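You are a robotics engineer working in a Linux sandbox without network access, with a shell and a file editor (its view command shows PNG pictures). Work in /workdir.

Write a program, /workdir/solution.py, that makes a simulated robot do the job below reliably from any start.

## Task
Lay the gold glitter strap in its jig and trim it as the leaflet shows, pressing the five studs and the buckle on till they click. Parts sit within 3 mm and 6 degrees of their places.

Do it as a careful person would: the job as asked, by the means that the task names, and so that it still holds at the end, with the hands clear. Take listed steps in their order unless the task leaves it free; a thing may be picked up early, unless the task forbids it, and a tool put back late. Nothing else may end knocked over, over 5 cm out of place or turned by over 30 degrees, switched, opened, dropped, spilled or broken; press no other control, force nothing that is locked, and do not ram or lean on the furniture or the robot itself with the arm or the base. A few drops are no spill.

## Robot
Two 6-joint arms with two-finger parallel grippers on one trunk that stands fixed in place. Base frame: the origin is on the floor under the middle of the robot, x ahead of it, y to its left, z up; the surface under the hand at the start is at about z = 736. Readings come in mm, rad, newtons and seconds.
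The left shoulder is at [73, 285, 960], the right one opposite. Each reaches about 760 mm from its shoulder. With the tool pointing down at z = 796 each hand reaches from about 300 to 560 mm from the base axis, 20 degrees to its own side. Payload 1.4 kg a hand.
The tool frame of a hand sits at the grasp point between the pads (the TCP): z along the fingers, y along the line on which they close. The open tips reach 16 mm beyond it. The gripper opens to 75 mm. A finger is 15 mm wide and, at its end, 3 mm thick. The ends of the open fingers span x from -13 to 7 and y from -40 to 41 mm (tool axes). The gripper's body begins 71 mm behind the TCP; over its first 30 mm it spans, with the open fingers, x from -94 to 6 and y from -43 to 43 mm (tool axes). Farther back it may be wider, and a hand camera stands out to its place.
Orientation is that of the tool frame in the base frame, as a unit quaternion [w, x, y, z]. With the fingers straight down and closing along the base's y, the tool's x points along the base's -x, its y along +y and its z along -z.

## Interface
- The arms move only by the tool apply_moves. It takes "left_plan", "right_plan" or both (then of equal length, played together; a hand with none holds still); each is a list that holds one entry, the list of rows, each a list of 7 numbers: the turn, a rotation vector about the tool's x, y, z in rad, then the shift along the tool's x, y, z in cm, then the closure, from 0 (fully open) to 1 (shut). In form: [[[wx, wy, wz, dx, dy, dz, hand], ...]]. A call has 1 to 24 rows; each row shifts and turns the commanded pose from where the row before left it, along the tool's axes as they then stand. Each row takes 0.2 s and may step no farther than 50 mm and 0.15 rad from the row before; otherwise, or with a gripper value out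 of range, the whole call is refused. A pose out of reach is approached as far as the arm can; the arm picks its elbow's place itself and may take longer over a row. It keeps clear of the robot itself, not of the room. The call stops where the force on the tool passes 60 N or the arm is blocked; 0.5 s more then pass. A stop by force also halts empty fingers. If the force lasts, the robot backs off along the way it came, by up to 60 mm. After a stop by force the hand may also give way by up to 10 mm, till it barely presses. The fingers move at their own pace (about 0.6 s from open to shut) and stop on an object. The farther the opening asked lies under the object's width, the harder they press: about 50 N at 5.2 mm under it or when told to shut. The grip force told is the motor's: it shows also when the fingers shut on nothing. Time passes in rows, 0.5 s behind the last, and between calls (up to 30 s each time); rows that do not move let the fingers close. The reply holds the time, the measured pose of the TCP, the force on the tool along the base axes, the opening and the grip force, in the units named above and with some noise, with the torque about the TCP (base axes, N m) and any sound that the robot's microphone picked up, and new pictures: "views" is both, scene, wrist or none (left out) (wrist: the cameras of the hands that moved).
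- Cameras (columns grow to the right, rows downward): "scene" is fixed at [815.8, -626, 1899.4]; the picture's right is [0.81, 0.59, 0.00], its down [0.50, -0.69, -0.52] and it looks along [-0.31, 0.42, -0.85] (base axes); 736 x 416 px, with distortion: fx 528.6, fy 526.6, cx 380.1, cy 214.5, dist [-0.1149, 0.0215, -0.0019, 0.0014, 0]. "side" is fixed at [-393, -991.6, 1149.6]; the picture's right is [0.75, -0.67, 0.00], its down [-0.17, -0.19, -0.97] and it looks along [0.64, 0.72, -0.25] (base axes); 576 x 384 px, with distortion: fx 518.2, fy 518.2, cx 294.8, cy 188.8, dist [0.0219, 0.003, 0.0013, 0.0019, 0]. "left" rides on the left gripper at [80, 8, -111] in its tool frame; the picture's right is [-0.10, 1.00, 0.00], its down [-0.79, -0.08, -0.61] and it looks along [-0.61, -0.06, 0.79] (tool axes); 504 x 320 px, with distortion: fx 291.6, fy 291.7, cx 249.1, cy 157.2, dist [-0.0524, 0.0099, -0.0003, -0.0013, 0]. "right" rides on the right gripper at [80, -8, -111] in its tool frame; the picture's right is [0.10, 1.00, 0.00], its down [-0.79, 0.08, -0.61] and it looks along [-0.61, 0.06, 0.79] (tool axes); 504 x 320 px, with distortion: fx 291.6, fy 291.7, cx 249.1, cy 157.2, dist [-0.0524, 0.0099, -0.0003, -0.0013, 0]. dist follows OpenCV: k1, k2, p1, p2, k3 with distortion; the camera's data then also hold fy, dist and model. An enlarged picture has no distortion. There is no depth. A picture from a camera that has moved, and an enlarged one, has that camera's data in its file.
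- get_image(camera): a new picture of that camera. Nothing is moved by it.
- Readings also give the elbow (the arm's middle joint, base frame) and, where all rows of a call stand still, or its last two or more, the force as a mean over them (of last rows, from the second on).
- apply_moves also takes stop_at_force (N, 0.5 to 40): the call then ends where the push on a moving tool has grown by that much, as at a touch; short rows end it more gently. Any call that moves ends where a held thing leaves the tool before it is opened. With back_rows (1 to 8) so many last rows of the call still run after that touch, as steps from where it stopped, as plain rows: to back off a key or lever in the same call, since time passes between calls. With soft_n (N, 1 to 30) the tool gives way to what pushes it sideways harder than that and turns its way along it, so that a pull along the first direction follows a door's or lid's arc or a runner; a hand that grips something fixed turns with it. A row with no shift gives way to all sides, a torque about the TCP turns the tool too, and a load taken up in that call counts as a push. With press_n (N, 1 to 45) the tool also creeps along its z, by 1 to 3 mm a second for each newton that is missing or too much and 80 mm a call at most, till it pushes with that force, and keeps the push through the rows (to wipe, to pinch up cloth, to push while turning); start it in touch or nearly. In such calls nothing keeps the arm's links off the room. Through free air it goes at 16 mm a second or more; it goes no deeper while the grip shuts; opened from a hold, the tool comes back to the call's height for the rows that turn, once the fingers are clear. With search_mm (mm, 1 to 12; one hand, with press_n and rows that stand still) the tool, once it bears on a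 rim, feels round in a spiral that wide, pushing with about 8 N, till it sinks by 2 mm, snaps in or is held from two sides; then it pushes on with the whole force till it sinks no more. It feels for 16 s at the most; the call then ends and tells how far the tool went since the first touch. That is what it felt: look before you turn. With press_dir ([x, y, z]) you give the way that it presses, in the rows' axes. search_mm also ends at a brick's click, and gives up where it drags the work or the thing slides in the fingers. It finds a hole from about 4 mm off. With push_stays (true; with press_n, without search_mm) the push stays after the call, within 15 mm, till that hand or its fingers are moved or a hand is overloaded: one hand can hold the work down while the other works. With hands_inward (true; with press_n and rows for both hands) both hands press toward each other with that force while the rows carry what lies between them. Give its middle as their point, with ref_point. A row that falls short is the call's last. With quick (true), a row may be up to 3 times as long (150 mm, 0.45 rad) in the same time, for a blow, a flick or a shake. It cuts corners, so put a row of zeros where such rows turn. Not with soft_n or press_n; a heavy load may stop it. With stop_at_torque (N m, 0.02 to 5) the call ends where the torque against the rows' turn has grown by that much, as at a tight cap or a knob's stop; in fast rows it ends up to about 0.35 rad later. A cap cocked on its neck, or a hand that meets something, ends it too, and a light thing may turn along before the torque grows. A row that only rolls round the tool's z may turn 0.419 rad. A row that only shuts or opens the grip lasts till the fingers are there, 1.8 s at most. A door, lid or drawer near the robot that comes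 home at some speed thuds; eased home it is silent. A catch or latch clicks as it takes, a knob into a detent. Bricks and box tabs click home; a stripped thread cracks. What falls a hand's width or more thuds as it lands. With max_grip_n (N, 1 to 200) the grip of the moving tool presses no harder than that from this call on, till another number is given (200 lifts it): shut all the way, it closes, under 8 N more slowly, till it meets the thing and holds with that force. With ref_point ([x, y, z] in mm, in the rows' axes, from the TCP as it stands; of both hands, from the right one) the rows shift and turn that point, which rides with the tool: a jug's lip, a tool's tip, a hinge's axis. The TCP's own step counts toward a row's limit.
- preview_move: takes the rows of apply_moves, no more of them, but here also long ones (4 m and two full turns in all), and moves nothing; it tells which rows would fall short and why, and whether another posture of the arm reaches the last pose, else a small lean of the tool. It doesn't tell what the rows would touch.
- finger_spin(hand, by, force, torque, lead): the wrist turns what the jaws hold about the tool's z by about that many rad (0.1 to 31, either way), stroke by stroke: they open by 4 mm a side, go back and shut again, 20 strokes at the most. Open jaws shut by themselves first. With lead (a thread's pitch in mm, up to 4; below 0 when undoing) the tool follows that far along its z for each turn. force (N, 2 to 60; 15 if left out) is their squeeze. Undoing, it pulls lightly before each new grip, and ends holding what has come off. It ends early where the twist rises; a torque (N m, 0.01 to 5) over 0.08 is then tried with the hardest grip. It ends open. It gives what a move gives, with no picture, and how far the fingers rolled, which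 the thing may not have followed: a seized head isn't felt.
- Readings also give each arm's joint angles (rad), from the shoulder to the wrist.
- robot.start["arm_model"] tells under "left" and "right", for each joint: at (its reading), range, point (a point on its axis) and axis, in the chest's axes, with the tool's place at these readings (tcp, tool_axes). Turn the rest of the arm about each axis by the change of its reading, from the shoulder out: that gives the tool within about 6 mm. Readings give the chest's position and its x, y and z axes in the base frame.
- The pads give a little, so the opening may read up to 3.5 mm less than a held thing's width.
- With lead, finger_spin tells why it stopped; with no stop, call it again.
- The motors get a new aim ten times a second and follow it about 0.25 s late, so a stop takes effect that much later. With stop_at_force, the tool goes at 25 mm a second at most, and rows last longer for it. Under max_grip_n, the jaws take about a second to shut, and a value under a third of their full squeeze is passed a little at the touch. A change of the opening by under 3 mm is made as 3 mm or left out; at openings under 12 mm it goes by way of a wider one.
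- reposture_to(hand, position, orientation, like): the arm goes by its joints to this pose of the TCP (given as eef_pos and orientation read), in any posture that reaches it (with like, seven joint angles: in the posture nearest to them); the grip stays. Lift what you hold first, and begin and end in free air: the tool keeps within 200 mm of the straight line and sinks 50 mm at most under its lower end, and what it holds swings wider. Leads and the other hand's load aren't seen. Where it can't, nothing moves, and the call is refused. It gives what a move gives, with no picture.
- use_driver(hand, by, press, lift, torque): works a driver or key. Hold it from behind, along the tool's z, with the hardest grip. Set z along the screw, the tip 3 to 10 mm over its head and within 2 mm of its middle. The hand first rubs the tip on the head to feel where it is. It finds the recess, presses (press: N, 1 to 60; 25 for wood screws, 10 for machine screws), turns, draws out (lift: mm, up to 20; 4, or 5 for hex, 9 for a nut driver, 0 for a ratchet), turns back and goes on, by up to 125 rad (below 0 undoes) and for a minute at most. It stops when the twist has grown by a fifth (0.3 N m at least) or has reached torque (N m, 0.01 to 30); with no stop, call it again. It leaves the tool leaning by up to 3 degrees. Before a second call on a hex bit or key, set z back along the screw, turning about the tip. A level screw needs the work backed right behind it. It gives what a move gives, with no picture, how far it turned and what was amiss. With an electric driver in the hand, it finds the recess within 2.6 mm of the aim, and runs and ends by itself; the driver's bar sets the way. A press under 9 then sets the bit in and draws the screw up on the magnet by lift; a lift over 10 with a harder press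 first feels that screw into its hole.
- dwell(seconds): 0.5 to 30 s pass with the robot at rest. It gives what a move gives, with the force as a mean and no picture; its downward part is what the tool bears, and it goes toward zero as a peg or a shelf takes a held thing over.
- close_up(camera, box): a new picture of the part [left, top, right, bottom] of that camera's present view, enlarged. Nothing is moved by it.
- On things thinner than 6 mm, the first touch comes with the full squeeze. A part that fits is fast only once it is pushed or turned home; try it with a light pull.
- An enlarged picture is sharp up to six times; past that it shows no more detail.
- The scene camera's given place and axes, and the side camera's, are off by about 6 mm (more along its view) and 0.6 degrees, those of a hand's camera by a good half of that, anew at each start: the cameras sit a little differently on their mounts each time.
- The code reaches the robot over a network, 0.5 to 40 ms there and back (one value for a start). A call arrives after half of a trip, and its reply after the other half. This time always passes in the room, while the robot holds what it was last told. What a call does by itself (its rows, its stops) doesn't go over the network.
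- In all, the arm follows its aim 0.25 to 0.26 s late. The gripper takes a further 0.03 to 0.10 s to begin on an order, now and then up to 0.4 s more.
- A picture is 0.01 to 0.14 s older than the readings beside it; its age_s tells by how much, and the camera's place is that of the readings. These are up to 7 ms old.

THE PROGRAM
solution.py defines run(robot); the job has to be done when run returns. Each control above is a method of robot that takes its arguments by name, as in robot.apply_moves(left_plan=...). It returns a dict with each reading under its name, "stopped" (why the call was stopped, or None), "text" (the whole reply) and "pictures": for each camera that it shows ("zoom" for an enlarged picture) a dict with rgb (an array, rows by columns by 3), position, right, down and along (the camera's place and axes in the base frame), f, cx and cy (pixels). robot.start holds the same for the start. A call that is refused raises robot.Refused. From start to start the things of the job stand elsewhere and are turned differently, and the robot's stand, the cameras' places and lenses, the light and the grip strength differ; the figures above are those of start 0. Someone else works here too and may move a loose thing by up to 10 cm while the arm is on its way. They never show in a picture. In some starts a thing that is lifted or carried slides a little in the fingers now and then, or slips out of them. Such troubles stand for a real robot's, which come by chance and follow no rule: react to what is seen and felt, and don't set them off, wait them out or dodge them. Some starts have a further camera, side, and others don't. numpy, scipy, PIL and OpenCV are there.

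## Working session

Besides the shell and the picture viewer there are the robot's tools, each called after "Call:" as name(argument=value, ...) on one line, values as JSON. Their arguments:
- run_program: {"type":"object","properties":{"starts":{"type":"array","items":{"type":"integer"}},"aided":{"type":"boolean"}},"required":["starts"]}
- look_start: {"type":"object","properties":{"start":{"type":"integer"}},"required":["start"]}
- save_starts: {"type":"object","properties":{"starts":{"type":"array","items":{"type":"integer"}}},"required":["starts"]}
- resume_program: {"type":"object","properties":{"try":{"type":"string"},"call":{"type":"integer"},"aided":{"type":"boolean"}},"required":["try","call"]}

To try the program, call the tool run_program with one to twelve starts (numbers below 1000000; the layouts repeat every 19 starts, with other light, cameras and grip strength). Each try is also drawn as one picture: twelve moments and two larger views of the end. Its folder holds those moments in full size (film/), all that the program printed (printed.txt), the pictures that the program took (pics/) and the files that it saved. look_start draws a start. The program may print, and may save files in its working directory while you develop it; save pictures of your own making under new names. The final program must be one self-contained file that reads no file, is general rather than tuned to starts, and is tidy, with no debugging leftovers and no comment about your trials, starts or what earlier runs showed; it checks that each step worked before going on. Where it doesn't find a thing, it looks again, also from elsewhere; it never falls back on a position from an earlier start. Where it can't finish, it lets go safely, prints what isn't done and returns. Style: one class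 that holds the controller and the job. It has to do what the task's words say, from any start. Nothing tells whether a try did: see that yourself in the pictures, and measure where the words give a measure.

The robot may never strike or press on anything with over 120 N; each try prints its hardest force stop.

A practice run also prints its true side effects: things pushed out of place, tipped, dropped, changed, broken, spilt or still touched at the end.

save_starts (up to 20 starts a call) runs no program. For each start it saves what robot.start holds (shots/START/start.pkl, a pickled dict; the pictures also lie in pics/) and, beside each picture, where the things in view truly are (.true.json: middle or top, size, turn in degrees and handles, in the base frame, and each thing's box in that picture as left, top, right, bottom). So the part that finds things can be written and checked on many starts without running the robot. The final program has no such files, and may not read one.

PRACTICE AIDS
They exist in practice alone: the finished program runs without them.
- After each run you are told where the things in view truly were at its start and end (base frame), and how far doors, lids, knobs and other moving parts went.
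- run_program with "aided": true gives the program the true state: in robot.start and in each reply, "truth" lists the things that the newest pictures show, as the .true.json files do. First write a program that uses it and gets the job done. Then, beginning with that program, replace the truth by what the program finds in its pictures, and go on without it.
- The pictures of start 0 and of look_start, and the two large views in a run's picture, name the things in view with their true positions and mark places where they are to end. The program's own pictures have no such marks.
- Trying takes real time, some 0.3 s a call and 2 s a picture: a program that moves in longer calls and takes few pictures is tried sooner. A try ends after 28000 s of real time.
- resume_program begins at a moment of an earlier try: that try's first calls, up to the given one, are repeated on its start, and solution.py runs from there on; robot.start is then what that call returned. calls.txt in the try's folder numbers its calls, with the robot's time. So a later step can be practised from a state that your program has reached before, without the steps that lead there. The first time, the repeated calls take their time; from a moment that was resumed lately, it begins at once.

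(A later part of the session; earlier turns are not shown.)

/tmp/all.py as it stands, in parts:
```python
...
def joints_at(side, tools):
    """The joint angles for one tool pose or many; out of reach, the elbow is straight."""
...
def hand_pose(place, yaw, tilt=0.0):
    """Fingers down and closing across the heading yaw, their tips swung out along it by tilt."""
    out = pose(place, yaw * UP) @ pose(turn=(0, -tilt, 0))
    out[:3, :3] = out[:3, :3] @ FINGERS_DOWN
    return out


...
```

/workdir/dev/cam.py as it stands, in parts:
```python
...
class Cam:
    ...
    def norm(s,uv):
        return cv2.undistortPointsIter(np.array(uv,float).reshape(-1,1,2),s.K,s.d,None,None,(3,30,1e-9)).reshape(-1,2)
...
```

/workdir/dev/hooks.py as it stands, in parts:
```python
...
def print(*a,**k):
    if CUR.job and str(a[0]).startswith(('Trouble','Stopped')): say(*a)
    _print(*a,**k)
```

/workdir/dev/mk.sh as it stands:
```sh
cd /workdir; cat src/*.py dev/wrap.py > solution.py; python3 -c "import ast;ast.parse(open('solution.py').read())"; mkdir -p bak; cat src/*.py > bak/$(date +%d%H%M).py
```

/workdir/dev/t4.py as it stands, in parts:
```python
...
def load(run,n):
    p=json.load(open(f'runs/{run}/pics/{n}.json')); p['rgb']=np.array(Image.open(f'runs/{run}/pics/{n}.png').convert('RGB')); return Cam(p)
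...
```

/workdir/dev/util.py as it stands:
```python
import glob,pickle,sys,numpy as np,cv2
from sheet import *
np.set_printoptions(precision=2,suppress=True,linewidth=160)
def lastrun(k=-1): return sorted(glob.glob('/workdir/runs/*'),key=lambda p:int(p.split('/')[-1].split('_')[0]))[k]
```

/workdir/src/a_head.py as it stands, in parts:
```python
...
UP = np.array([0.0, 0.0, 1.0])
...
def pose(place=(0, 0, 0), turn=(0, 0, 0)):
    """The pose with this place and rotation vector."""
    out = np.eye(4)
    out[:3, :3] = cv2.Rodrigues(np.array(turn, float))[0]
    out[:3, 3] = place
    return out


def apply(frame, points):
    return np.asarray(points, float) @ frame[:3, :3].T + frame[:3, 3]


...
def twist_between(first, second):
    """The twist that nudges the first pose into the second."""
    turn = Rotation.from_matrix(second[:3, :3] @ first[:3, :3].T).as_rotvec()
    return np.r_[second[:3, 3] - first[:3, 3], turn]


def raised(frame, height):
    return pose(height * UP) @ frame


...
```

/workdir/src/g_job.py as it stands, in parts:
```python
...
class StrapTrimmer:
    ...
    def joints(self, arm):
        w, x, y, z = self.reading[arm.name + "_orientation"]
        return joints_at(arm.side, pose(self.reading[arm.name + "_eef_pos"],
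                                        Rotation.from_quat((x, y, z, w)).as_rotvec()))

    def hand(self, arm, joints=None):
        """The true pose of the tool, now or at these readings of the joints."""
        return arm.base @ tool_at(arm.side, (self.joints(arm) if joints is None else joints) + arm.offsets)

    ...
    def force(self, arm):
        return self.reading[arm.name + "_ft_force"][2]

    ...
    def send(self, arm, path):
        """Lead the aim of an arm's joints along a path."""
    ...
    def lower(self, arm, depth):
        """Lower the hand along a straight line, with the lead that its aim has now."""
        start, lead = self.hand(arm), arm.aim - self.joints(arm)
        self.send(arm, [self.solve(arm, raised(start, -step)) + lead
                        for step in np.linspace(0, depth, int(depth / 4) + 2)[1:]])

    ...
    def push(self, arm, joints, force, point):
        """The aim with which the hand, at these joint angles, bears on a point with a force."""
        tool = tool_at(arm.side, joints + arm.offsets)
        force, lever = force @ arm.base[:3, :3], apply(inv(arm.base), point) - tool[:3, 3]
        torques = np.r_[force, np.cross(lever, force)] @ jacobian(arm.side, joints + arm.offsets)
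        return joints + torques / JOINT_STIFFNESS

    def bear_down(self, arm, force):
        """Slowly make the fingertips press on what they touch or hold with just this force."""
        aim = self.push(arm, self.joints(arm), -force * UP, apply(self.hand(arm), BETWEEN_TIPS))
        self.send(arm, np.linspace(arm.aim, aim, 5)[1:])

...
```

```bash
cd /workdir && cat dev/sync.py; sed -n '/^363 PRESS/,/^500 /p' runs/025_start5/trace.txt | cut -c1-190 | head -90
```

```text
# lead (aim - joints) after each call, by replay
from replay import *
d=rundir(sys.argv[1]); G={}; exec(open(d+'/solution.py').read().replace('/workdir/dev/hooks.py',d+'/hooks.py'),G); G['CUR'].replay=[-1]
job=G['Dev'](Replay(d,int(sys.argv[3]))); old=job.send
def send(arm,path):
    try: old(arm,path)
    finally:
        if len(job.robot.log)>=int(sys.argv[2]): print(len(job.robot.log),arm.name[0],((arm.aim-job.joints(arm))*1000).round(),job.joints(arm).round(2),job.reading[arm.name+'_eef_pos'],job.reading[arm.name+'_ft_force'])
job.send=send
try: job.work()
except (End,RuntimeError): pass
363 PRESS grip
364 [ 0.9 0.3 -1.3 0. -0.3 -0.1] [-0.8, -1.3, 9.8] 13.80
365 [ 1.7 -0.3 -3.5 -0.2 -0.4 -0.1] [1.2, 0.6, 21.7] 13.80
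366 [ 2.9 -3.2 -8.4 -0.9 -0.7 0.2] [1.0, 0.3, 28.5] 13.80
367 [ 2.7 -4.9 -12.6 -1.4 -0.9 0.2] [-0.1, -0.8, 33.6] 13.80
368 HEARD snap None
368 [ 2.8 -5.7 -14.6 -1.6 -1.1 0.2] [-3.5, -0.5, 39.3] 13.80
369 [ 1.5 -0.2 -4.3 -0.4 -0.6 0.2] [-3.5, -0.6, 18.3] 13.80
370 [ 1.6 0.7 -1.5 -0.3 -0.3 0.2] [-4.8, -1.2, 5.5] 13.80
372 INSPECT strap
376 seat q 0.60 [ 0.3 -0.4 1.3 -0.1 0.3 0.3] sd 0.10
378 see q 0.58 [ 1. -0.1 1.2 0.3 -0. 0. ] sd 0.10
378 -> 0 True [ 1. -0.1 1.2] 0.10
378 INSPECT second teal stud
379 seat q 0.57 [ 1.4 -0.4 2.4 0.1 0.1 0.2] sd 0.50 true [0.5 0.1 1.5] 0
380 see q 0.61 [-0.2 -0.3 0.7 0.1 0.1 -0. ] sd 0.50
380 -> 5 True [-0.2 -0.3 0.7] 0.00
380 PLAN first red stud right 0.92 tilt -10 at [389. -11. -0.] halt None t 523.50
384 see q 0.69 [ 0.9 -0.3 3.9 -0.3 -0.2 0. ] sd 0.50
391 see q 0.68 [ 0.1 -0.2 -0.3 -0.1 -0.1 0. ] sd 0.40
394 see q 0.72 [-0.9 0.3 0.4 0. -0. 0. ] sd 0.30
396 settle 2 [-0.9 -0.2 -0.7 0.5 -0. 0. ]
397 gap 14.30 58.10
399 load q 0.65 [-0.6 0.5 0.1 -0. -0.1 0. ] sd 0.40 alt 0.65
401 ENGAGE q [ 0.44 1.07 0.81 1.21 0.14 -1.78] yaw 10
403 load q 0.62 [ 0.7 -0.3 0.3 -0.2 0.1 0. ] sd 0.40 alt 0.62
404 seat q 0.65 [-0.4 -1.3 2.4 0.1 0.3 0.2] sd 0.60 OFF [ 1.3 2.4 19.6] 0.00 true [ 2.6 2.4 20.5] 0 F 1.40
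406 load q 0.65 [ 0.7 -0.3 0.3 -0.3 0.2 0. ] sd 0.40 alt 0.65
407 seat q 0.61 [-1.1 -1.7 2.3 0.1 0.3 0.3] sd 0.50 OFF [ 1.1 1.6 12.6] 0.00 true [ 1.5 0.5 13.5] 0 F 0.40
414 settle 7 [-0.2 0.1 -1.3 0.2 -0.1 -0.2]
416 seat q 0.60 [-0.2 -2.7 2. 0. 0.3 0.4] sd 0.40 OFF [-0.5 -0.7 2. ] 0.00 true [ 0.3 -0.5 2.5] 1 F 1.70
416 PRESS grip
417 [ 2.4 0.1 -2.5 -0.5 -0.7 -0. ] [-3.7, -1.4, 11.1] 14.30
418 [ 3.2 -1.1 -5.2 -0.7 -0.9 0.2] [1.9, -0.2, 21.2] 14.30
419 [ 4.9 -4.4 -11.5 -1.3 -1.2 0.2] [1.6, 1.0, 27.4] 14.30
420 [ 5.2 -5.7 -14.8 -1.5 -1.4 0.3] [2.7, 2.0, 35.9] 14.30
421 [ 2.7 -0.4 -3.8 -0.3 -0.5 0.4] [-4.3, -1.8, 16.6] 14.30
422 [ 1.5 1. -0.8 0.1 0.3 0.4] [0.3, 0.6, 6.5] 14.30
424 INSPECT strap
428 seat q 0.59 [ 0.5 -0.5 1.2 -0.1 0.3 0.3] sd 0.10
430 see q 0.57 [ 0.8 -0.3 1.2 0.2 -0. 0. ] sd 0.20
430 -> 0 True [ 0.8 -0.3 1.2] 0.00
430 INSPECT first red stud
431 seat q 0.58 [ 1.5 -1. 2.8 0.1 0.2 0.2] sd 0.70 true [ 0.4 -0.4 2.5] 0
432 see q 0.64 [-0.3 0.1 1.2 -0.1 -0. -0. ] sd 0.50
440 seat q 0.71 [ 0.7 -0.8 3. 0. 0.2 0.1] sd 1.00 true [ 0.4 -0.4 2.5] 0
447 seat q 0.71 [-0.2 -1.1 3.1 0. 0.2 0.2] sd 1.00 true [ 0.4 -0.4 2.5] 0
450 settle 3 [ 0.7 -0.5 1.3 -0.2 -0.4 0.1]
451 PRESS top
452 [ 3.2 -2.6 -9.2 -0.7 -1.2 -0. ] [0.3, -0.6, 11.4] 3.00
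453 [ 4.1 -3.3 -12.2 -0.8 -1.8 0.1] [0.3, 0.1, 18.8] 3.00
454 [ 6.5 -5.3 -16.6 -1.4 -2.3 -0.1] [-0.4, 1.8, 26.5] 3.00
455 [ 4.2 -1.5 -9.5 -0.4 -1.4 -0.2] [3.5, 1.2, 12.2] 3.00
456 [ 3.6 -1.5 -7.3 -0.4 -1.1 -0.2] [-0.4, -0.9, 4.2] 3.00
457 -> 6 False [1.3 0.1 0.8] 0.00
457 INSPECT strap
461 seat q 0.59 [ 0.5 -0.6 1.1 -0.2 0.3 0.3] sd 0.10
463 see q 0.58 [ 0.9 -0.3 1.3 0.3 0. 0. ] sd 0.20
463 -> 0 True [ 0.9 -0.3 1.3] 0.00
463 INSPECT first red stud
464 seat q 0.59 [ 1.6 -1.1 2.8 0.1 0.1 0.2] sd 0.70 true [ 0.4 -0.4 2.5] 0
465 see q 0.64 [-0.5 0.1 1.1 -0.1 -0. -0. ] sd 0.50
469 seat q 0.73 [ 1.4 -0.6 2.8 0. 0.2 -0. ] sd 1.10 true [ 0.4 -0.4 2.5] 0
471 seat q 0.70 [ 1.4 -0.9 2.7 0. 0.2 -0. ] sd 1.00 true [ 0.4 -0.4 2.5] 0
472 settle 1 [ 0.1 0.3 -0.4 -0.2 0. -0.2]
473 PRESS top
474 [ 2.8 0.2 -3.5 -0.1 -1. 0.1] [-0.8, -0.3, 11.7] 3.20
475 [ 2.6 -1.6 -6.7 -0.4 -1.4 0.2] [-0.7, 0.4, 20.7] 3.20
476 [ 1. -0. -2.4 -0.2 -0.7 0. ] [3.5, 1.4, 8.6] 3.50
477 [ 0.1 -0.3 -1.7 -0.4 -0.8 0.1] [-1.0, -0.6, 5.9] 3.50
478 -> 6 False [-0.4 -0.4 1.1] 0.00
478 INSPECT strap
482 seat q 0.58 [ 0.3 -0.5 1.1 -0.2 0.3 0.3] sd 0.10
484 see q 0.58 [ 0.9 -0.2 1.2 0.3 0. 0. ] sd 0.20
484 -> 0 True [ 0.9 -0.2 1.2] 0.00
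484 INSPECT first red stud
485 seat q 0.58 [ 1.5 -1. 2.8 0.1 0.1 0.2] sd 0.70 true [ 0.4 -0.4 2.5] 0
486 see q 0.65 [-0.2 -0.3 1.3 -0.1 0. 0. ] sd 0.50
490 seat q 0.72 [ 0.9 -0.7 2.8 0. 0.2 0. ] sd 1.10 true [ 0.4 -0.4 2.5] 0
492 seat q 0.72 [ 0.8 -0.8 2.8 0. 0.2 0.1] sd 1.00 true [ 0.4 -0.4 2.5] 0
493 settle 1 [ 0.3 0.3 -0.3 0. -0.3 -0. ]
494 PRESS top
495 [ 2.2 -0.4 -3.4 -0.1 -0.9 0. ] [3.3, 1.2, 10.5] 2.50
496 [ 3.7 -1.3 -7. -0.4 -1.6 0. ] [-4.3, -1.5, 21.4] 2.50
497 [ 4.5 -5.1 -13.8 -1.3 -2.2 0.2] [1.6, 0.4, 28.6] 2.50
498 [ 0.3 -1.2 -4.1 -0.4 -1.2 0.3] [0.7, 1.0, 14.3] 2.50
499 [-0.3 -0.9 -1.7 -0.5 -0.8 0.3] [-4.0, -1.6, 5.4] 2.50
500 -> 6 False [ 0.6 -0.6 1.3] 0.00
```

```bash
cd /workdir && python3 dev/sync.py 025_start5 416 422; python3 dev/sync.py 025_start5 451 456; python3 dev/sync.py 025_start5 272 282; python3 dev/sync.py 025_start3 409 413
```

```text
Trouble with the yellow stud: the arm can't follow its path
417 r [  2.  60.  59.  -3. -78.  -2.] [ 0.45  1.13  0.9   1.09  0.14 -1.79] [499.3, -15.0, 787.0] [-3.7, -1.4, 11.1]
418 r [   2.  118.   89.   10. -147.   -7.] [ 0.45  1.13  0.9   1.09  0.13 -1.79] [498.2, -15.9, 784.3] [1.9, -0.2, 21.2]
419 r [   2.  170.  101.   30. -210.   -6.] [ 0.45  1.13  0.92  1.08  0.13 -1.79] [495.1, -17.9, 777.9] [1.6, 1.0, 27.4]
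420 r [   2.  210.  116.   46. -259.   -8.] [ 0.45  1.14  0.93  1.08  0.13 -1.78] [493.9, -18.4, 774.6] [2.7, 2.0, 35.9]
421 r [   1.  102.   58.    4. -109.   -5.] [ 0.45  1.12  0.91  1.08  0.14 -1.78] [498.9, -15.3, 785.7] [-4.3, -1.8, 16.6]
422 r [  2.  38.  10.  14. -46.  -3.] [ 0.45  1.11  0.92  1.07  0.15 -1.78] [500.1, -14.0, 788.7] [0.3, 0.6, 6.5]
422 r [  2.  38.  10.  14. -46.  -3.] [ 0.45  1.11  0.92  1.07  0.15 -1.78] [500.1, -14.0, 788.7] [0.3, 0.6, 6.5]
422 r [0. 0. 0. 0. 0. 0.] [ 0.45  1.11  0.92  1.07  0.15 -1.78] [500.1, -14.0, 788.7] [0.3, 0.6, 6.5]
Trouble with the yellow stud: the arm can't follow its path
451 r [ 2. 14. -2. -9.  6. -3.] [ 0.4   1.08  0.97  1.03  0.32 -1.73] [502.9, -14.7, 806.5] [-3.1, -2.3, 0.9]
452 r [  -0.   61.   35.   16. -103.    1.] [ 0.4   1.1   0.97  1.03  0.3  -1.73] [500.7, -18.2, 797.3] [0.3, -0.6, 11.4]
453 r [  -1.  119.   65.   31. -194.    1.] [ 0.4   1.1   0.97  1.03  0.29 -1.73] [500.1, -19.2, 794.3] [0.3, 0.1, 18.8]
454 r [   0.  168.   91.   40. -278.    3.] [ 0.39  1.11  0.97  1.04  0.28 -1.73] [498.3, -21.8, 789.9] [-0.4, 1.8, 26.5]
455 r [   1.   77.   34.   18. -111.   -0.] [ 0.39  1.09  0.97  1.03  0.29 -1.74] [501.9, -19.1, 797.0] [3.5, 1.2, 12.2]
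456 r [  0.  35.  15.   5. -54.   1.] [ 0.39  1.09  0.98  1.03  0.3  -1.74] [501.8, -18.5, 799.2] [-0.4, -0.9, 4.2]
456 r [  0. -68. -92. 141.  -0.  -0.] [ 0.39  1.09  0.98  1.03  0.3  -1.74] [501.8, -18.5, 799.2] [-0.4, -0.9, 4.2]
456 r [0. 0. 0. 0. 0. 0.] [ 0.39  1.09  0.98  1.03  0.3  -1.74] [501.8, -18.5, 799.2] [-0.4, -0.9, 4.2]
273 r [ 1. 65. 44.  3. 44. -2.] [ 0.55  0.98  1.07  1.09 -0.02  1.79] [505.3, -81.7, 806.6] [-3.5, -2.4, 10.4]
274 r [ -2. 120.  75.  10.  86.  -3.] [ 0.55  0.99  1.07  1.1  -0.02  1.79] [503.5, -81.0, 804.5] [-1.8, -0.4, 21.7]
275 r [ -2. 162.  97.  21. 120.  -3.] [ 0.55  1.    1.07  1.09 -0.02  1.79] [500.6, -82.3, 797.6] [1.8, 0.2, 28.0]
276 r [ -1. 202. 112.  33. 147.  -5.] [ 0.55  1.    1.08  1.09 -0.02  1.79] [499.5, -82.9, 795.0] [1.6, 1.1, 34.1]
277 r [ -0. 232. 135.  36. 168.  -7.] [ 0.55  1.01  1.08  1.09 -0.01  1.79] [499.0, -83.2, 793.0] [-0.8, -0.2, 38.7]
278 r [  0. 101.  70.  -9.  69.   3.] [ 0.55  1.    1.06  1.1  -0.02  1.79] [505.2, -80.8, 804.0] [-2.6, -1.7, 18.1]
279 r [ 0. 28. 29. -8. 25.  0.] [ 0.55  1.    1.04  1.11 -0.03  1.79] [506.6, -81.0, 806.8] [-1.7, -2.3, 5.5]
281 r [-0.  2. -3.  2.  2.  0.] [ 0.55  1.    1.04  1.11 -0.03  1.79] [507.7, -81.2, 808.6] [0.8, -0.1, 0.7]
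Trouble with the yellow stud: the arm can't follow its path
282 r [ 1.  1. -2.  1. -3. -1.] [ 0.55  0.99  1.04  1.11 -0.03  1.79] [507.6, -81.2, 808.6] [0.0, -0.7, -0.1]
282 r [  -0.  -56. -116.  153.   -0.   -0.] [ 0.55  0.99  1.04  1.11 -0.03  1.79] [507.6, -81.2, 808.6] [0.0, -0.7, -0.1]
282 r [0. 0. 0. 0. 0. 0.] [ 0.55  0.99  1.04  1.11 -0.03  1.79] [507.6, -81.2, 808.6] [0.0, -0.7, -0.1]
410 r [   2.   61.   30.  -33. -114.   -1.] [ 0.03  0.98  1.26  1.05  0.36 -1.36] [484.5, -187.8, 792.4] [0.4, 1.0, 12.4]
411 r [   1.  114.   51.  -59. -209.   -0.] [ 0.03  0.98  1.27  1.05  0.36 -1.36] [483.6, -187.9, 791.5] [0.2, -0.8, 23.1]
412 r [   1.   53.   15.  -16. -104.    6.] [ 0.03  0.97  1.27  1.04  0.37 -1.37] [484.5, -186.5, 792.7] [-1.4, -1.1, 10.3]
413 r [  2.  27.  11.  -9. -58.   2.] [ 0.03  0.97  1.27  1.03  0.38 -1.37] [485.5, -186.2, 793.5] [5.0, -0.4, 6.9]
413 r [  2.  27.  11.  -9. -58.   2.] [ 0.03  0.97  1.27  1.03  0.38 -1.37] [485.5, -186.2, 793.5] [5.0, -0.4, 6.9]
413 r [0. 0. 0. 0. 0. 0.] [ 0.03  0.97  1.27  1.03  0.38 -1.37] [485.5, -186.2, 793.5] [5.0, -0.4, 6.9]
```

```bash
cd /workdir/dev && python3 - <<'E'
import pickle,numpy as np
np.set_printoptions(precision=3,suppress=True,linewidth=200)
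s,L=pickle.load(open('../runs/025_start5/log.pkl','rb'))
for i in (279,280):
    n,k,o=L[i-1]; print(n,np.array(k.get('right_plan',[[]])[0])); print([l for l in o['text'].split('\n') if not l.startswith(('left','chest'))])
E
grep -n "Trouble" -B14 -A10 ../runs/025_start6/trace.txt | cut -c1-170
```

```text
apply_moves [[ 0.025  0.018 -0.001  0.27  -0.524 -1.233  1.   ]
 [ 0.025  0.018 -0.     0.283 -0.521 -1.237  1.   ]
 [ 0.025  0.018  0.     0.297 -0.519 -1.241  1.   ]
 [ 0.025  0.018  0.     0.311 -0.516 -1.244  1.   ]]
['time_s: 410.1', 'right_eef_pos: [506.6, -81.0, 806.8]', 'right_orientation: [0.011, 0.921, -0.388, 0.008]', 'right_ft_force: [-1.7, -2.3, 5.5]', 'right_wrist_torque: [0.1, -0.03, -0.08]', 'right_finger_gap: 13.8', 'right_grasp_force: 58.0', 'right_joint angles: [0.552, 0.998, 0.0, 1.04, 1.112, 1.595, -1.792]', 'right_elbow: [266.0, -172.9, 1102.9]', "right joints allow a turn about the tool's z of: [1.047, -0.175]"]
apply_moves [[-0.    -0.     0.     0.     0.     0.     0.549]
 [-0.    -0.     0.     0.     0.     0.     0.549]
 [-0.    -0.     0.     0.     0.     0.     0.549]]
['time_s: 411.4', 'right_eef_pos: [507.7, -81.1, 808.4]', 'right_orientation: [0.01, 0.921, -0.39, 0.009]', 'right_ft_force: [-0.9, -0.6, 0.3]', 'right_mean force: [-0.81, -0.58, -0.03]', 'right_wrist_torque: [-0.02, -0.05, -0.02]', 'right_finger_gap: 33.8', 'right_grasp_force: 0.0', 'right_joint angles: [0.55, 0.997, 0.0, 1.038, 1.112, 1.597, -1.791]', 'right_elbow: [265.9, -173.9, 1104.1]', "right hand out of reach, approached as far as the arm can: row 1 (row 1: the arm can't take that pose from this posture; short by 0.0 mm and 0.052 rad)", "right joints allow a turn about the tool's z of: [1.047, -0.175]"]
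1-12 JIG 1.00 missing []
2-49 CAL right scale 1.0032 off [ 0.6 0. 0.7 0.9 -2.4 2. ] mount [ 0. 0. -1.1 -0.1 -0.2 -0. ] 19:0.68 23:0.62 28:0.48 33:0.53 37:0.67 41:0.51 45:0.56 49:0.59
3-85 CAL left scale 1.0045 off [ 1.1 -0.2 0.6 3. 0.5 -1.1] mount [ 5. -1.6 -5.5 0.1 -0.3 0.1] 59:0.66 63:0.67 67:0.53 71:0.53 74:0.53 78:0.54 81:0.48 85:0.60
4-85 PLAN strap left 7.46 tilt -10 at [-327. 35. -1.] halt [-280. -140.] t 186.40
5-89 see q 0.70 [-0.9 -1.8 0.6 -0. -0.7 0.2] sd 0.30
6-93 see q 0.73 [0.4 0.1 0.1 0.1 0.1 0. ] sd 0.20
7-96 see q 0.66 [ 1.3 -0.3 -0.3 0.2 -0.1 -0.1] sd 0.20
8-98 settle 2 [-0.4 -1.1 -0.7 0.3 0.4 -0.1]
9-99 gap 3.90 59.90
10-102 load q 0.74 [ 1.6 -0.5 0.2 0.3 0. 0.3] sd 0.50 alt 0.64
11-109 PLAN strap right 4.15 tilt -20 at [-280. -138. -2.] halt None t 222.60
12-123 settle 9 [ 0.4 -0.1 -4.4 0.3 -0.2 -0.4]
13-125 see q 0.63 [-5.3 8. 8.9 -0.5 0.6 0.2] sd 0.20
14:128 Trouble with the strap: something keeps the hand from its place
15-128 BACKOFF
16-131 PLAN strap right 6.30 tilt 30 at [-285. -130. 7.] halt None t 268.50
17-136 see q 0.56 [ 0.7 -1.2 0.1 0.1 0.6 0.4] sd 0.70
18-139 see q 0.52 [ 0.5 -0.6 0.8 -0.2 -0.1 0. ] sd 0.40
19-145 see q 0.60 [ 1.4 0.3 -0.8 -0.1 -0.1 -0.2] sd 0.20
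20-147 settle 2 [-0.7 -0.8 0.3 0.3 0.1 0.4]
21-148 gap 4.10 60.20
22-151 load q 0.59 [ 0.3 0. -0.3 0.1 -0.1 -0.4] sd 0.20 alt 0.59
23-154 ENGAGE q [0.36 0.5 1.83 0.3 0.21 0.27] yaw 140
24-158 load q 0.58 [ 0.4 0. -0.3 0.3 -0.1 -0.9] sd 0.20 alt 0.58
```

```bash
cd /workdir/dev && cat > rel.py <<'E'
import pickle,numpy as np,glob,sys
np.set_printoptions(precision=1,suppress=True,linewidth=200)
for d in sorted(glob.glob(f'../runs/{sys.argv[1]}*')):
    s,L=pickle.load(open(d+'/log.pkl','rb')); last={}
    print(d)
    for i,(n,k,o) in enumerate(L):
        if n!='apply_moves': continue
        a=[x for x in k if x.endswith('_plan')][0][:-5]; R=np.array(k[a+'_plan'][0])
        if a in last and last[a][0]==1 and R[-1,6]<1:
            p=last[a][1]; print(' ',i+1,np.array(o[a+'_eef_pos'])-p[a+'_eef_pos'],p[a+'_ft_force'][2],o[a+'_ft_force'][2],'SHORT'*('short by' in o['text']))
        last[a]=(R[-1,6],o)
E
python3 rel.py 025_start0; python3 rel.py 025_start5; python3 - <<'E'
import pickle,glob,collections,re
C=collections.Counter()
for d in sorted(glob.glob('/workdir/runs/02[345]*')):
    s,L=pickle.load(open(d+'/log.pkl','rb'))
    for i,(n,k,o) in enumerate(L):
        if n!='apply_moves': continue
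        for l in o['text'].split('\n'):
            if not re.match(r'(left|right)_|time_s|chest|(left|right) joints allow',l): C[re.sub(r'[\d.]+','N',l)[:230]]+=1
for k,v in C.most_common(): print(v,k)
E
```

```text
../runs/025_start0
  122 [-1.9  2.2 -6. ] 3.8 1.4 
  179 [0.5 0.1 0.4] 0.8 -0.3 
  230 [-1.3 -0.6 -1. ] 0.8 0.3 
  269 [0.6 0.2 0.3] 0.5 0.9 
  328 [-0.8  0.4 -1.3] 3.7 3.7 
  374 [-2.9 -0.5 -2. ] 6.0 4.6 
  418 [-1.3 -0.9 -2.6] 4.7 3.7 
  462 [-4.8  2.6  0.3] 4.1 3.6 
  502 [-3.2  0.7 -1.4] 4.1 3.8 
  530 [-0.5 -0.5  1.4] 4.6 0.7 
  576 [ -4.1   6.8 -11.1] 5.2 3.9 
../runs/025_start5
  146 [-0.2  0.5  0.2] 2.5 -0.1 
  188 [-3.  -1.8 -2.6] 2.4 0.0 
  227 [-0.2  0.5 -0.1] 3.3 1.0 
  280 [ 1.1 -0.1  1.6] 5.5 0.3 SHORT
  323 [5.7 1.5 0.2] 4.5 5.7 
  371 [-1.7 -0.5 -1.4] 5.5 5.0 
  423 [-2.8 -2.9 -2.9] 6.5 5.2 
420 stops so far: N, the hardest at N N
83 stops so far: N
63 heard: snap
2 stopped in row N (right hand): the arm was blocked (hand on something outside); the commanded pose is now the measured one
2 stopped in row N (right hand): the force on the tool passed its limit at N N (the readings are from after the stop); the commanded pose is now the measured one
2 right hand out of reach, approached as far as the arm can: row N (row N: the arm can't take that pose from this posture; short by N mm and N rad)
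2 right hand out of reach, approached as far as the arm can: row N (row N: the arm would meet the robot's body; short by N mm and N rad)
1 heard: pop
```

```bash
cd /workdir && python3 dev/sync.py 025_start6 110 131; ls runs/025_start6/film; grep -n "" runs/025_start6/calls.txt | sed -n '120,130p' | cut -c1-120
```

```text
111 l [  8. -10.   0.  -0.   6. -13.] [ 1.01  0.2   1.61  1.28 -0.01 -0.  ] [218.1, 547.3, 977.1] [0.9, 0.9, -0.4]
114 r [ 10.  -4.  28. -17.   6.  -7.] [ 0.79  1.27  0.57  1.15  0.36 -1.9 ] [389.6, 174.6, 817.7] [-0.6, -0.7, -0.1]
115 r [ 10. -20.   2.  -2.   3.  -6.] [ 0.81  1.26  0.68  1.08  0.37 -1.92] [378.9, 173.4, 797.5] [4.8, 5.3, -0.6]
116 r [10. 14. -1.  2.  3. -4.] [ 0.81  1.26  0.57  1.16  0.37 -1.92] [385.4, 180.2, 826.8] [-1.2, -0.8, 1.2]
117 r [  7. -13.  -1.   1.   4.  -3.] [ 0.81  1.26  0.65  1.1   0.36 -1.92] [379.6, 175.9, 802.1] [7.5, 6.8, -1.8]
118 r [  9.   8.  15. -10.   4.  -3.] [ 0.8   1.26  0.57  1.16  0.37 -1.92] [385.8, 179.4, 825.9] [1.7, -0.6, 0.5]
119 r [  5. -16.  11.  -8.   5.   0.] [ 0.81  1.27  0.65  1.1   0.36 -1.92] [379.4, 175.8, 802.0] [2.7, 2.7, 0.1]
120 r [  5.   1.  31. -19.   5.  -0.] [ 0.81  1.27  0.56  1.16  0.36 -1.92] [384.9, 180.4, 824.7] [-2.0, -2.4, 0.0]
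121 r [  4. -15.  -5.   2.   4.   1.] [ 0.81  1.26  0.67  1.09  0.37 -1.92] [378.6, 174.0, 798.5] [7.0, 6.5, -1.4]
122 r [  6.  28. -20.  11.   5.   1.] [ 0.8   1.25  0.58  1.15  0.36 -1.92] [386.2, 179.2, 828.1] [1.7, 1.1, 1.3]
123 r [ 5.  0.  4. -3.  5.  2.] [ 0.8   1.26  0.64  1.1   0.36 -1.92] [382.8, 176.8, 808.7] [-2.4, -1.7, -0.5]
126 r [  4. -11.  43. -25.   8.   7.] [ 0.79  1.42  0.33  1.25  0.38 -1.9 ] [392.7, 181.8, 808.8] [-3.3, -1.3, 1.4]
127 r [  2. -37.  48. -27.   1.   7.] [ 0.79  1.41  0.4   1.21  0.39 -1.9 ] [388.3, 179.6, 794.1] [0.0, -0.6, 0.4]
128 r [ -2. -28.  78. -40.  -5.   8.] [ 0.8   1.45  0.25  1.3   0.39 -1.9 ] [390.2, 183.8, 814.9] [-1.0, 0.8, -0.2]
Trouble with the strap: something keeps the hand from its place
129 r [  1. -15.   9. -11.  -0.  -0.] [ 0.79  1.46  0.24  1.31  0.39 -1.9 ] [388.8, 181.4, 808.6] [0.3, 0.2, -1.1]
130 r [  0.  -8. -21.   8.  -1.   1.] [ 0.79  1.37  0.24  1.41  0.4  -1.9 ] [383.5, 176.2, 854.1] [0.3, 0.3, -1.2]
131 r [ 193. -302.  672. -775. -494. 1608.] [ 0.79  1.32  0.33  1.35  0.4  -1.9 ] [385.0, 177.1, 858.5] [-0.6, -1.1, 0.7]
131 r [0. 0. 0. 0. 0. 0.] [ 0.79  1.32  0.33  1.35  0.4  -1.9 ] [385.0, 177.1, 858.5] [-0.6, -1.1, 0.7]
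00_0s.png
01_25s.png
02_67s.png
03_99s.png
04_132s.png
05_195s.png
06_250s.png
07_350s.png
08_434s.png
09_539s.png
10_738s.png
11_798s.png
120:120 252.7 s apply_moves
121:121 253.8 s apply_moves
122:122 255.3 s apply_moves
123:123 256.6 s apply_moves
124:124 256.6 s close_up
125:125 256.7 s close_up
126:126 260.2 s apply_moves
127:127 261.5 s apply_moves
128:128 263.4 s apply_moves
129:129 265.2 s apply_moves
130:130 267.7 s apply_moves
```

```bash
cd /workdir && cat > dev/exp.py <<'E'
def experiment(s):
    for arm in s.arms: s.send(arm,[joints_at(arm.side, hand_pose((200, arm.side * 540, 980), arm.side))])
    arm=s.arms[1]; arm.gap=2; arm.base=np.eye(4)
    for place,yaw,tilt in (((450,-330),1.5,0.3),((450,-330),1.5,-0.3),((450,-330),0,0.4),((450,-330),0,-0.3),((520,-330),0,0)):
        T=hand_pose((*place,800),yaw,tilt); s.send(arm,[joints_at(-1,raised(T,60)),joints_at(-1,T)])
        s.lower(arm,58); j=s.joints(arm); P=apply(s.hand(arm),(0,0,16)); print('pose',j.round(2),P.round())
        try:
            for f in (12,22,31,38,42,46,50,53,56):
                aim=s.push(arm,j,-f*UP,P); s.send(arm,np.linspace(arm.aim,aim,3)[1:])
                print(f,((arm.aim-s.joints(arm))*100).round().astype(int),round(s.force(arm)),(apply(s.hand(arm),(0,0,16))-P).round().astype(int))
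            s.bear_down(arm,20); s.bear_down(arm,5)
        except RuntimeError as e: print(f,str(e)[:90],((aim-j)*100).round())
        s.send(arm,[s.joints(arm),joints_at(-1,raised(T,60))])
E
touch dev/fresh; sh dev/mk.sh
```

```text
(no output)
```

Call:
run_program(starts=[11])

```text
start 11: the program ran to its end; ended at 109 s after 59 calls; force stops 0; side effects: none; picture: runs/026_start11/film.png
truly, at the start (base frame, mm): glitter strap middle [270.0, 237.0, 770.0], turned 136.0 degrees; large petal ring middle [455.0, 119.0, 748.0], turned -151.0 degrees; small petal ring middle [307.0, -295.0, 748.0], turned 176.0 degrees; yellow bead stud middle [438.0, -170.0, 750.0], turned 165.0 degrees; teal jewel stud middle [327.0, 21.0, 750.0], turned 133.0 degrees; teal jewel stud middle [507.0, -55.0, 750.0], turned -87.0 degrees; red jewel stud middle [282.0, -75.0, 750.0], turned 148.0 degrees; red jewel stud middle [340.0, -165.0, 750.0], turned -134.0 degrees; trim buckle middle [456.0, -57.0, 748.0], turned 144.0 degrees; strap leaflet middle [652.0, -49.0, 886.0], turned -88.0 degrees
truly, at the end (base frame, mm): glitter strap middle [270.0, 237.0, 770.0], turned 136.0 degrees; large petal ring middle [455.0, 119.0, 748.0], turned -151.0 degrees; small petal ring middle [307.0, -295.0, 748.0], turned 176.0 degrees; yellow bead stud middle [438.0, -170.0, 750.0], turned 165.0 degrees; teal jewel stud middle [327.0, 21.0, 750.0], turned 133.0 degrees; teal jewel stud middle [507.0, -55.0, 750.0], turned -87.0 degrees; red jewel stud middle [282.0, -75.0, 750.0], turned 148.0 degrees; red jewel stud middle [340.0, -165.0, 750.0], turned -134.0 degrees; trim buckle middle [456.0, -57.0, 748.0], turned 144.0 degrees; strap leaflet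 middle [652.0, -49.0, 886.0], turned -88.0 degrees
pose [-0.1   0.71  1.76  0.67  0.29  1.59] [ 452. -327.  745.]
12 [ 0  6  2  1 -1  0] 11 [-1 -1 -1]
22 [ 0 10  5  1 -2  0] 20 [-2 -1 -2]
31 [ 0 14  7  1 -3  0] 28 [-5 -1 -5]
38 [ 0 16  8  1 -3  0] 33 [-7  0 -9]
42 [ 0 18  9  1 -4  0] 36 [ -8  -1 -10]
46 [ 0 19 10  2 -4  0] 40 [ -8  -1 -11]
50 [ 0 21 11  1 -4  0] 43 [-10  -1 -12]
53 [ 0 22 12  1 -5  0] 45 [-10  -1 -12]
56 [ 0 24 12  2 -5  0] 50 [ -9  -1 -13]
pose [ 0.16  0.81  1.7   0.69 -0.31  1.34] [ 452. -335.  747.]
12 [ 0  6  2 -2 10  0] 14 [ 0  3 -1]
22 [ 0 10  4 -4 19  0] 20 [-1  3 -3]
31 [ 0 14  5 -6 27  0] 28 [-4  3 -6]
38 [ 0 15  8 -8 32  0] 34 [ -6   5 -11]
42 [ 0 17  8 -9 36  0] 38 [ -6   6 -12]
46 [  0  19   9 -10  39  -1] 41 [ -6   6 -13]
50 [  0  21  10 -10  43  -1] 45 [ -6   6 -13]
53 [  0  22  10 -11  45   0] 48 [ -6   7 -14]
56 [  0  23  11 -12  48   0] 49 [ -7   7 -15]
pose [-0.08  0.57  2.05  0.11  0.03  0.08] [ 458. -330.  748.]
12 [0 6 3 8 0 0] 12 [-2  1 -1]
22 [ 0 10  5 14  0  0] 20 [-6  1 -4]
31 [ 0 13  8 19 -1  0] 25 [-10   1  -9]
38 [ 0 16 11 22 -1  0] 31 [-11   2 -11]
42 [ 0 18 12 25 -1  0] 35 [-12   1 -11]
46 [ 0 19 13 28 -1  0] 39 [-12   2 -12]
50 [ 0 21 14 30 -1  0] 40 [-13   2 -13]
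53 the arm can't follow its path [ 0. 25. 16. 33. -1. -0.]
pose [-0.06  1.18  0.97  1.27 -0.02  0.06] [ 449. -330.  743.]
12 [  0   6   1 -11   0   0] 12 [ 2 -1 -2]
22 [  0  11   1 -21   1   0] 20 [ 2  0 -4]
31 [  0  14   3 -31   2   0] 29 [ 3  0 -6]
38 [  0  17   4 -39   2   0] 35 [ 2  0 -9]
42 [  0  18   5 -43   2   0] 38 [  1   0 -11]
46 [  0  20   6 -48   2   0] 42 [  1   0 -12]
50 the arm can't follow its path [ -0.  23.   8. -56.   3.   0.]
obals()); experiment(job)
                                                                                                                 ~~~~~~~~~~^^^^^
  File "<string>", line 13, in experiment
  File "<string>", line 47, in send
  File "solution.py", line 736, in send
    raise RuntimeError(self.reading["stopped"] or "the arm can't follow its path")
RuntimeError: the arm can't follow its path

STOP STOP | real 44 cpu 1
```

```bash
cd /workdir && python3 - <<'E'
import pickle,re,numpy as np
s,L=pickle.load(open('runs/026_start11/log.pkl','rb'))
for i,(n,k,o) in enumerate(L):
    T=[l for l in o['text'].split('\n') if not re.match(r'(left|right)_|time_s|chest|(left|right) joints allow',l)]
    if T or i>52: print(i+1,n,len(k.get('right_plan',[[]])[0]),o['right_eef_pos'],o['right_ft_force'],o['right_joint angles'],T)
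E
```

```text
43 apply_moves 2 [451.3, -329.6, 762.6] [-2.1, -0.3, 9.5] [-0.08, 0.564, 0.0, 2.059, 0.098, 1.538, -0.08] ['stops so far: 1', 'stopped in row 2 (right hand): the arm was blocked (hand on something outside); the commanded pose is now the measured one']
44 reposture_to 0 [452.2, -329.2, 764.1] [2.8, 0.7, 2.3] [-0.079, 0.562, 0.0, 2.056, 0.105, 1.539, -0.08] ['stops so far: 1']
45 apply_moves 12 [446.1, -329.9, 854.1] [-3.4, -0.7, -1.6] [-0.082, 0.358, 0.0, 1.922, 0.476, 1.538, -0.08] ['stops so far: 1']
46 apply_moves 24 [464.5, -331.1, 859.8] [0.1, -0.6, -0.2] [-0.072, 0.738, 0.0, 1.29, 1.093, 1.564, -0.07] ['stops so far: 1']
47 apply_moves 24 [454.2, -330.9, 815.7] [-1.3, 1.5, 1.4] [-0.065, 1.093, 0.0, 0.902, 1.419, 1.587, -0.063] ['stops so far: 1']
48 apply_moves 1 [453.7, -330.7, 804.8] [-0.8, -0.5, 1.2] [-0.065, 1.103, 0.0, 0.925, 1.386, 1.587, -0.063] ['stops so far: 1']
49 apply_moves 15 [453.6, -330.5, 758.4] [-0.8, 0.0, 4.5] [-0.063, 1.176, 0.0, 0.97, 1.267, 1.587, -0.063] ['stops so far: 1']
50 apply_moves 4 [455.5, -331.5, 756.9] [5.1, -0.3, 11.9] [-0.066, 1.173, 0.0, 0.981, 1.248, 1.585, -0.065] ['stops so far: 1']
51 apply_moves 4 [455.5, -330.7, 754.5] [-4.2, 0.3, 19.7] [-0.065, 1.168, 0.0, 0.998, 1.23, 1.587, -0.063] ['stops so far: 1']
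52 apply_moves 4 [456.0, -330.9, 752.8] [-3.1, -0.1, 28.9] [-0.065, 1.176, 0.0, 0.988, 1.234, 1.587, -0.063] ['stops so far: 1']
53 apply_moves 2 [455.2, -331.0, 749.9] [-3.0, -0.5, 34.9] [-0.065, 1.182, 0.0, 0.99, 1.229, 1.587, -0.063] ['stops so far: 1']
54 apply_moves 2 [454.4, -330.6, 747.1] [-3.5, -0.1, 37.6] [-0.063, 1.194, 0.0, 0.979, 1.234, 1.587, -0.063] ['stops so far: 1']
55 apply_moves 2 [454.4, -330.4, 746.3] [-4.4, -0.2, 41.6] [-0.065, 1.197, 0.0, 0.979, 1.234, 1.587, -0.063] ['stops so far: 1']
56 apply_moves 2 [442.1, -330.8, 760.8] [-1.2, -0.1, 0.9] [-0.065, 1.175, 0.0, 0.986, 1.299, 1.59, -0.063] ['stops so far: 2', 'stopped in row 2 (right hand): the arm was blocked (hand on something outside); the commanded pose is now the measured one']
57 reposture_to 0 [442.6, -330.6, 759.5] [-1.4, -0.5, 2.6] [-0.065, 1.175, 0.0, 0.991, 1.29, 1.588, -0.063] ['stops so far: 2']
58 apply_moves 10 [454.5, -331.1, 838.6] [2.6, 0.3, -1.2] [-0.065, 1.079, 0.0, 0.84, 1.499, 1.588, -0.063] ['right hand out of reach, approached as far as the arm can: row 10 (row 10: joint 4 at its end (1 is at the shoulder); short by 12.0 mm and 0.0 rad)', 'stops so far: 2']
59 reposture_to 0 [455.1, -331.6, 836.9] [-3.6, 0.2, 0.0] [-0.065, 1.08, 0.0, 0.843, 1.492, 1.588, -0.063] ['stops so far: 2']
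```

```bash
cd /workdir && cat dev/lib.py; python3 - <<'E'
import sys; sys.path.insert(0,'dev')
from lib import *
import glob
def lags(d):
    s,L=pickle.load(open(d+'/log.pkl','rb'))
    aim={}
    for a,side in (('left',1),('right',-1)):
        m=s['arm_model'][a]; aim[a]=pose(m["tcp"] + 960 * UP, Rotation.from_matrix(np.transpose(m["tool_axes"])).as_rotvec())
    prev=None
    for i,(n,k,o) in enumerate(L):
        if n not in('apply_moves','reposture_to'): continue
        a=k['hand'] if n=='reposture_to' else [x for x in k if x.endswith('_plan')][0][:-5]; side=1 if a=='left' else -1
        w,x,y,z=o[a+'_orientation']; M=pose(o[a+'_eef_pos'],Rotation.from_quat((x,y,z,w)).as_rotvec())
        if n=='reposture_to': aim[a]=prev; continue
        for r in k[a+'_plan'][0]: aim[a]=aim[a]@pose(np.array(r[3:6])*10,r[:3])
        ref=prev if o['stopped'] else M
        if o['stopped'] or o[a+'_ft_force'][2]>39:
            t=twist_between(ref,aim[a]); print(i+1,'STOP' if o['stopped'] else 'ok',str(o['stopped'])[:60],round(norm(t[:3])),round(norm(t[3:]),2),(joints_at(side,aim[a])-joints_at(side,ref)).round(2),o[a+'_ft_force'][2])
        prev=M
lags('runs/026_start11')
E
grep -l "blocked" runs/*/trace.txt runs/*/printed.txt 2>/dev/null
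```

```text
import glob as _g
open('/tmp/all.py','w').write(''.join(open(_f).read() for _f in sorted(_g.glob('/workdir/src/*.py')))); exec(compile(open('/tmp/all.py').read(),'/tmp/all.py','exec'))
from util import *
import time
def draw(view,items,scale,k=1):
    im=cv2.resize(view.rgb,None,fx=k,fy=k,interpolation=cv2.INTER_CUBIC) if k!=1 else view.rgb.copy()
    for shape,frame in items:
        e=outline(view,shape,frame,scale,2000)
        for p in ((e.pixels+.5)*k-.5).round().astype(int): im[p[1],p[0]]=(255,0,255); im[p[1]+1,p[0]]=(255,0,255) if k>1 else im[p[1]+1,p[0]]
    return im
12 ok None 121 0.31 [-0.    0.19  0.1   0.02 -0.04 -0.  ] 39.7
13 ok None 131 0.34 [ 0.    0.21  0.11  0.01 -0.04 -0.  ] 42.9
14 ok None 139 0.36 [ 0.    0.22  0.12  0.01 -0.05 -0.  ] 45.4
15 ok None 147 0.38 [ 0.    0.24  0.12  0.02 -0.05 -0.  ] 49.6
26 ok None 135 0.43 [ 0.    0.19  0.09 -0.1   0.39 -0.01] 40.7
27 ok None 146 0.47 [ 0.    0.21  0.1  -0.1   0.43 -0.01] 44.8
28 ok None 155 0.5 [ 0.    0.22  0.1  -0.11  0.45 -0.  ] 48.5
29 ok None 162 0.53 [ 0.    0.23  0.11 -0.12  0.48 -0.  ] 49.2
41 ok None 182 0.6 [ 0.    0.19  0.13  0.28 -0.01 -0.  ] 39.4
42 ok None 197 0.65 [-0.    0.21  0.14  0.3  -0.01 -0.  ] 39.7
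43 STOP stopped in row 2 (right hand): the arm was blocked (hand on  208 0.69 [-0.    0.22  0.15  0.32 -0.01 -0.  ] 9.5
55 ok None 129 0.22 [ 0.    0.2   0.06 -0.48  0.02  0.  ] 41.6
56 STOP stopped in row 2 (right hand): the arm was blocked (hand on  140 0.24 [ 0.    0.21  0.07 -0.52  0.03  0.  ] 0.9
runs/023_start11/trace.txt
runs/023_start13/trace.txt
runs/026_start11/trace.txt
runs/023_start11/printed.txt
runs/023_start13/printed.txt
```

```bash
cd /workdir; sed -n '/PLAN first teal/,/PLAN second teal/p' runs/025_start1/trace.txt | cut -c1-170 | sed -n '8,40p'; sed -n '/PLAN second red/,/PLAN buckle/p' runs/025_start1/trace.txt | cut -c1-170 | grep -A22 ENGAGE
```

```text
321 PLAN first teal stud left 0.00 tilt 0 at [ 36. -78. 1.] halt None t 449.00
329 see q 0.67 [-1.2 1.1 3.2 -0.4 -0.7 0. ] sd 0.50
331 see q 0.67 [-1.9 0. 0.3 -0.1 -0.3 0. ] sd 0.40
334 see q 0.65 [-0.2 -0.4 -0.1 -0.1 -0.1 0. ] sd 0.30
338 settle 4 [-0.4 -0.1 -0.3 -0.7 0.2 -0.4]
339 gap 14.00 55.30
341 load q 0.59 [ 1.1 -0.5 0.7 -0.1 0.1 0. ] sd 0.40 alt 0.59
342 ENGAGE q [-0.21 0.86 1.15 1.15 -0.04 -1.66] yaw -10
345 load q 0.57 [ 1.1 -0.3 0.9 -0.2 0.2 0. ] sd 0.50 alt 0.57
346 seat q 0.54 [-1.6 -1.5 1.3 0.2 -0.1 -0. ] sd 0.90 OFF [-1.3 0.4 18.9] 0.00 true [ 0.4 0.4 17.6] 1 F 1.30
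348 load q 0.59 [ 1. -0.3 1. -0.1 0.2 0. ] sd 0.50 alt 0.59
349 seat q 0.54 [-1. -1.6 1.2 0.2 -0.1 -0.1] sd 0.90 OFF [-0.9 0. 11.8] 0.00 true [ 0.6 -0.6 9.6] 1 F 0.70
351 settle 2 [-0.8 -0.1 -0.9 -0.4 0.2 0.2]
352 HEARD snap None
353 seat q 0.61 [ 0.2 -1.6 0.7 0.2 -0. -0.1] sd 0.90 OFF [-0.9 0.2 2.8] 0.00 true [ 0.6 -0.6 0.6] 0 F 3.50
353 PRESS grip
354 [-0.2 0.3 0.4 0.1 0.1 0. ] [-3.7, -0.4, 1.8] 14.00
355 [ 0.1 -0.1 0. 0.1 0.1 0.2] [-2.6, -0.2, 4.0] 14.00
357 INSPECT strap
360 seat q 0.56 [-1.4 -0.3 1.8 -0. -0. 0.2] sd 0.10
362 see q 0.55 [ 0.5 -0.3 1.1 0.4 -0. -0.1] sd 0.10
362 -> 0 True [ 0.5 -0.3 1.1] -0.10
362 INSPECT first teal stud
363 seat q 0.57 [-0.9 -0.7 2.9 0.3 -0. 0.1] sd 0.30 true [ 0.6 -0.6 0.6] 0
364 see q 0.54 [-0. -0.4 0.7 0.1 -0. -0. ] sd 0.50
364 -> 4 True [-0. -0.4 0.7] 0.00
364 FIND second teal stud
379 see q 0.57 [ 0.3 -0.5 1.4 -0.1 -0. -0. ] sd 0.80
379 PLAN second teal stud left 0.00 tilt 0 at [ 344. -164. -0.] halt None t 529.30
535 ENGAGE q [-0.27 0.91 1.07 1.18 -0.05 1.7 ] yaw 179
538 load q 0.54 [ 0.2 0.1 0.6 -0. -0.2 0. ] sd 0.50 alt 0.54
539 seat q 0.57 [-0.1 -0.1 3.1 0.1 -0. 0.1] sd 0.80 OFF [ 1.3 0.7 17. ] 0.00 true [ 1.5 0.3 16.6] 1 F 0.50
544 load q 0.54 [ 0.2 0.1 0.5 0. -0.3 0. ] sd 0.50 alt 0.55
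545 seat q 0.56 [ 0.3 0.1 2.9 0.1 -0.1 0.1] sd 0.70 OFF [-1.1 0. 11.9] 0.00 true [-1.7 0.7 11.6] 0 F 1.30
548 settle 3 [-0.3 -0.7 -0.2 -0.3 0.1 -0.2]
550 seat q 0.52 [ 0.7 -0.6 2.2 0. -0. -0.2] sd 0.70 OFF [-1.3 5.7 8.4] 0.00 true [-1.6 5.8 8.6] 1 F 7.70
551 HEARD snap None
552 seat q 0.55 [-0.2 -1.4 2.8 0. -0.1 -0.3] sd 0.70 OFF [0.4 0.3 1.1] 0.00 true [-0.5 -0.1 0.6] 1 F 3.30
552 PRESS grip
553 [ 0.4 0.2 0.2 0.2 -0.1 0. ] [-0.2, 0.5, 2.3] 13.70
554 [-0.4 0.2 -0.4 0.3 0. 0. ] [1.7, 0.2, 5.1] 13.70
556 INSPECT strap
560 seat q 0.57 [-1.6 -0.4 1.5 0. -0. 0.1] sd 0.10
562 see q 0.50 [-0. 0.1 1. 0.3 0. -0.2] sd 0.10
562 -> 0 True [-0. 0.1 1. ] -0.20
562 INSPECT second red stud
563 seat q 0.47 [-1.7 -0.4 2.8 0.1 -0. -0.1] sd 0.80 true [-0.3 -1.1 0.6] 0
564 see q 0.67 [-0.2 -0.1 0.3 0.1 0. 0. ] sd 0.50
564 -> 7 True [-0.2 -0.1 0.3] 0.00
564 PLAN buckle left 0.72 tilt 10 at [282. -74. 0.] halt None t 787.10
```

```bash
cd /workdir && cat runs/025_start7/printed.txt; cat runs/025_start1/printed.txt; cat runs/025_start6/printed.txt
```

```text
Done: the strap lies in its jig with all its trims on.
[0l p1 [1r p1 [2r p1 [3l slid p5 F23 snap TOP21 BAD3 [4l FIND [4l p1 snap F21 [5r p10 F21 snap TOP35 BAD5 [6r [6l p1 snap F29 [7r p2 snap F29 [8r [8l p4 snap F22 BACK | real 780 cpu 55
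Done: the strap lies in its jig with all its trims on.
[0l p1 [1l p1 [2l [2l p1 [3l p1 snap F9 [4r [4l snap p1 F4 FIND [5l snap p1 F4 [6l [6l snap p1 F5 [7r [7l snap p2 F5 [8l p1 snap F28 BACK | real 627 cpu 52
Trouble with the strap: something keeps the hand from its place
Done: the strap lies in its jig with all its trims on.
[0l [0r BACK [0r p1 [1r [1r p1 [2r p3 [3r p1 snap F10 [4r snap p2 F4 [5r snap p4 F4 [6r snap p3 F5 [7r p2 snap F12 [8r p2 snap F21 BACK | real 599 cpu 52
```

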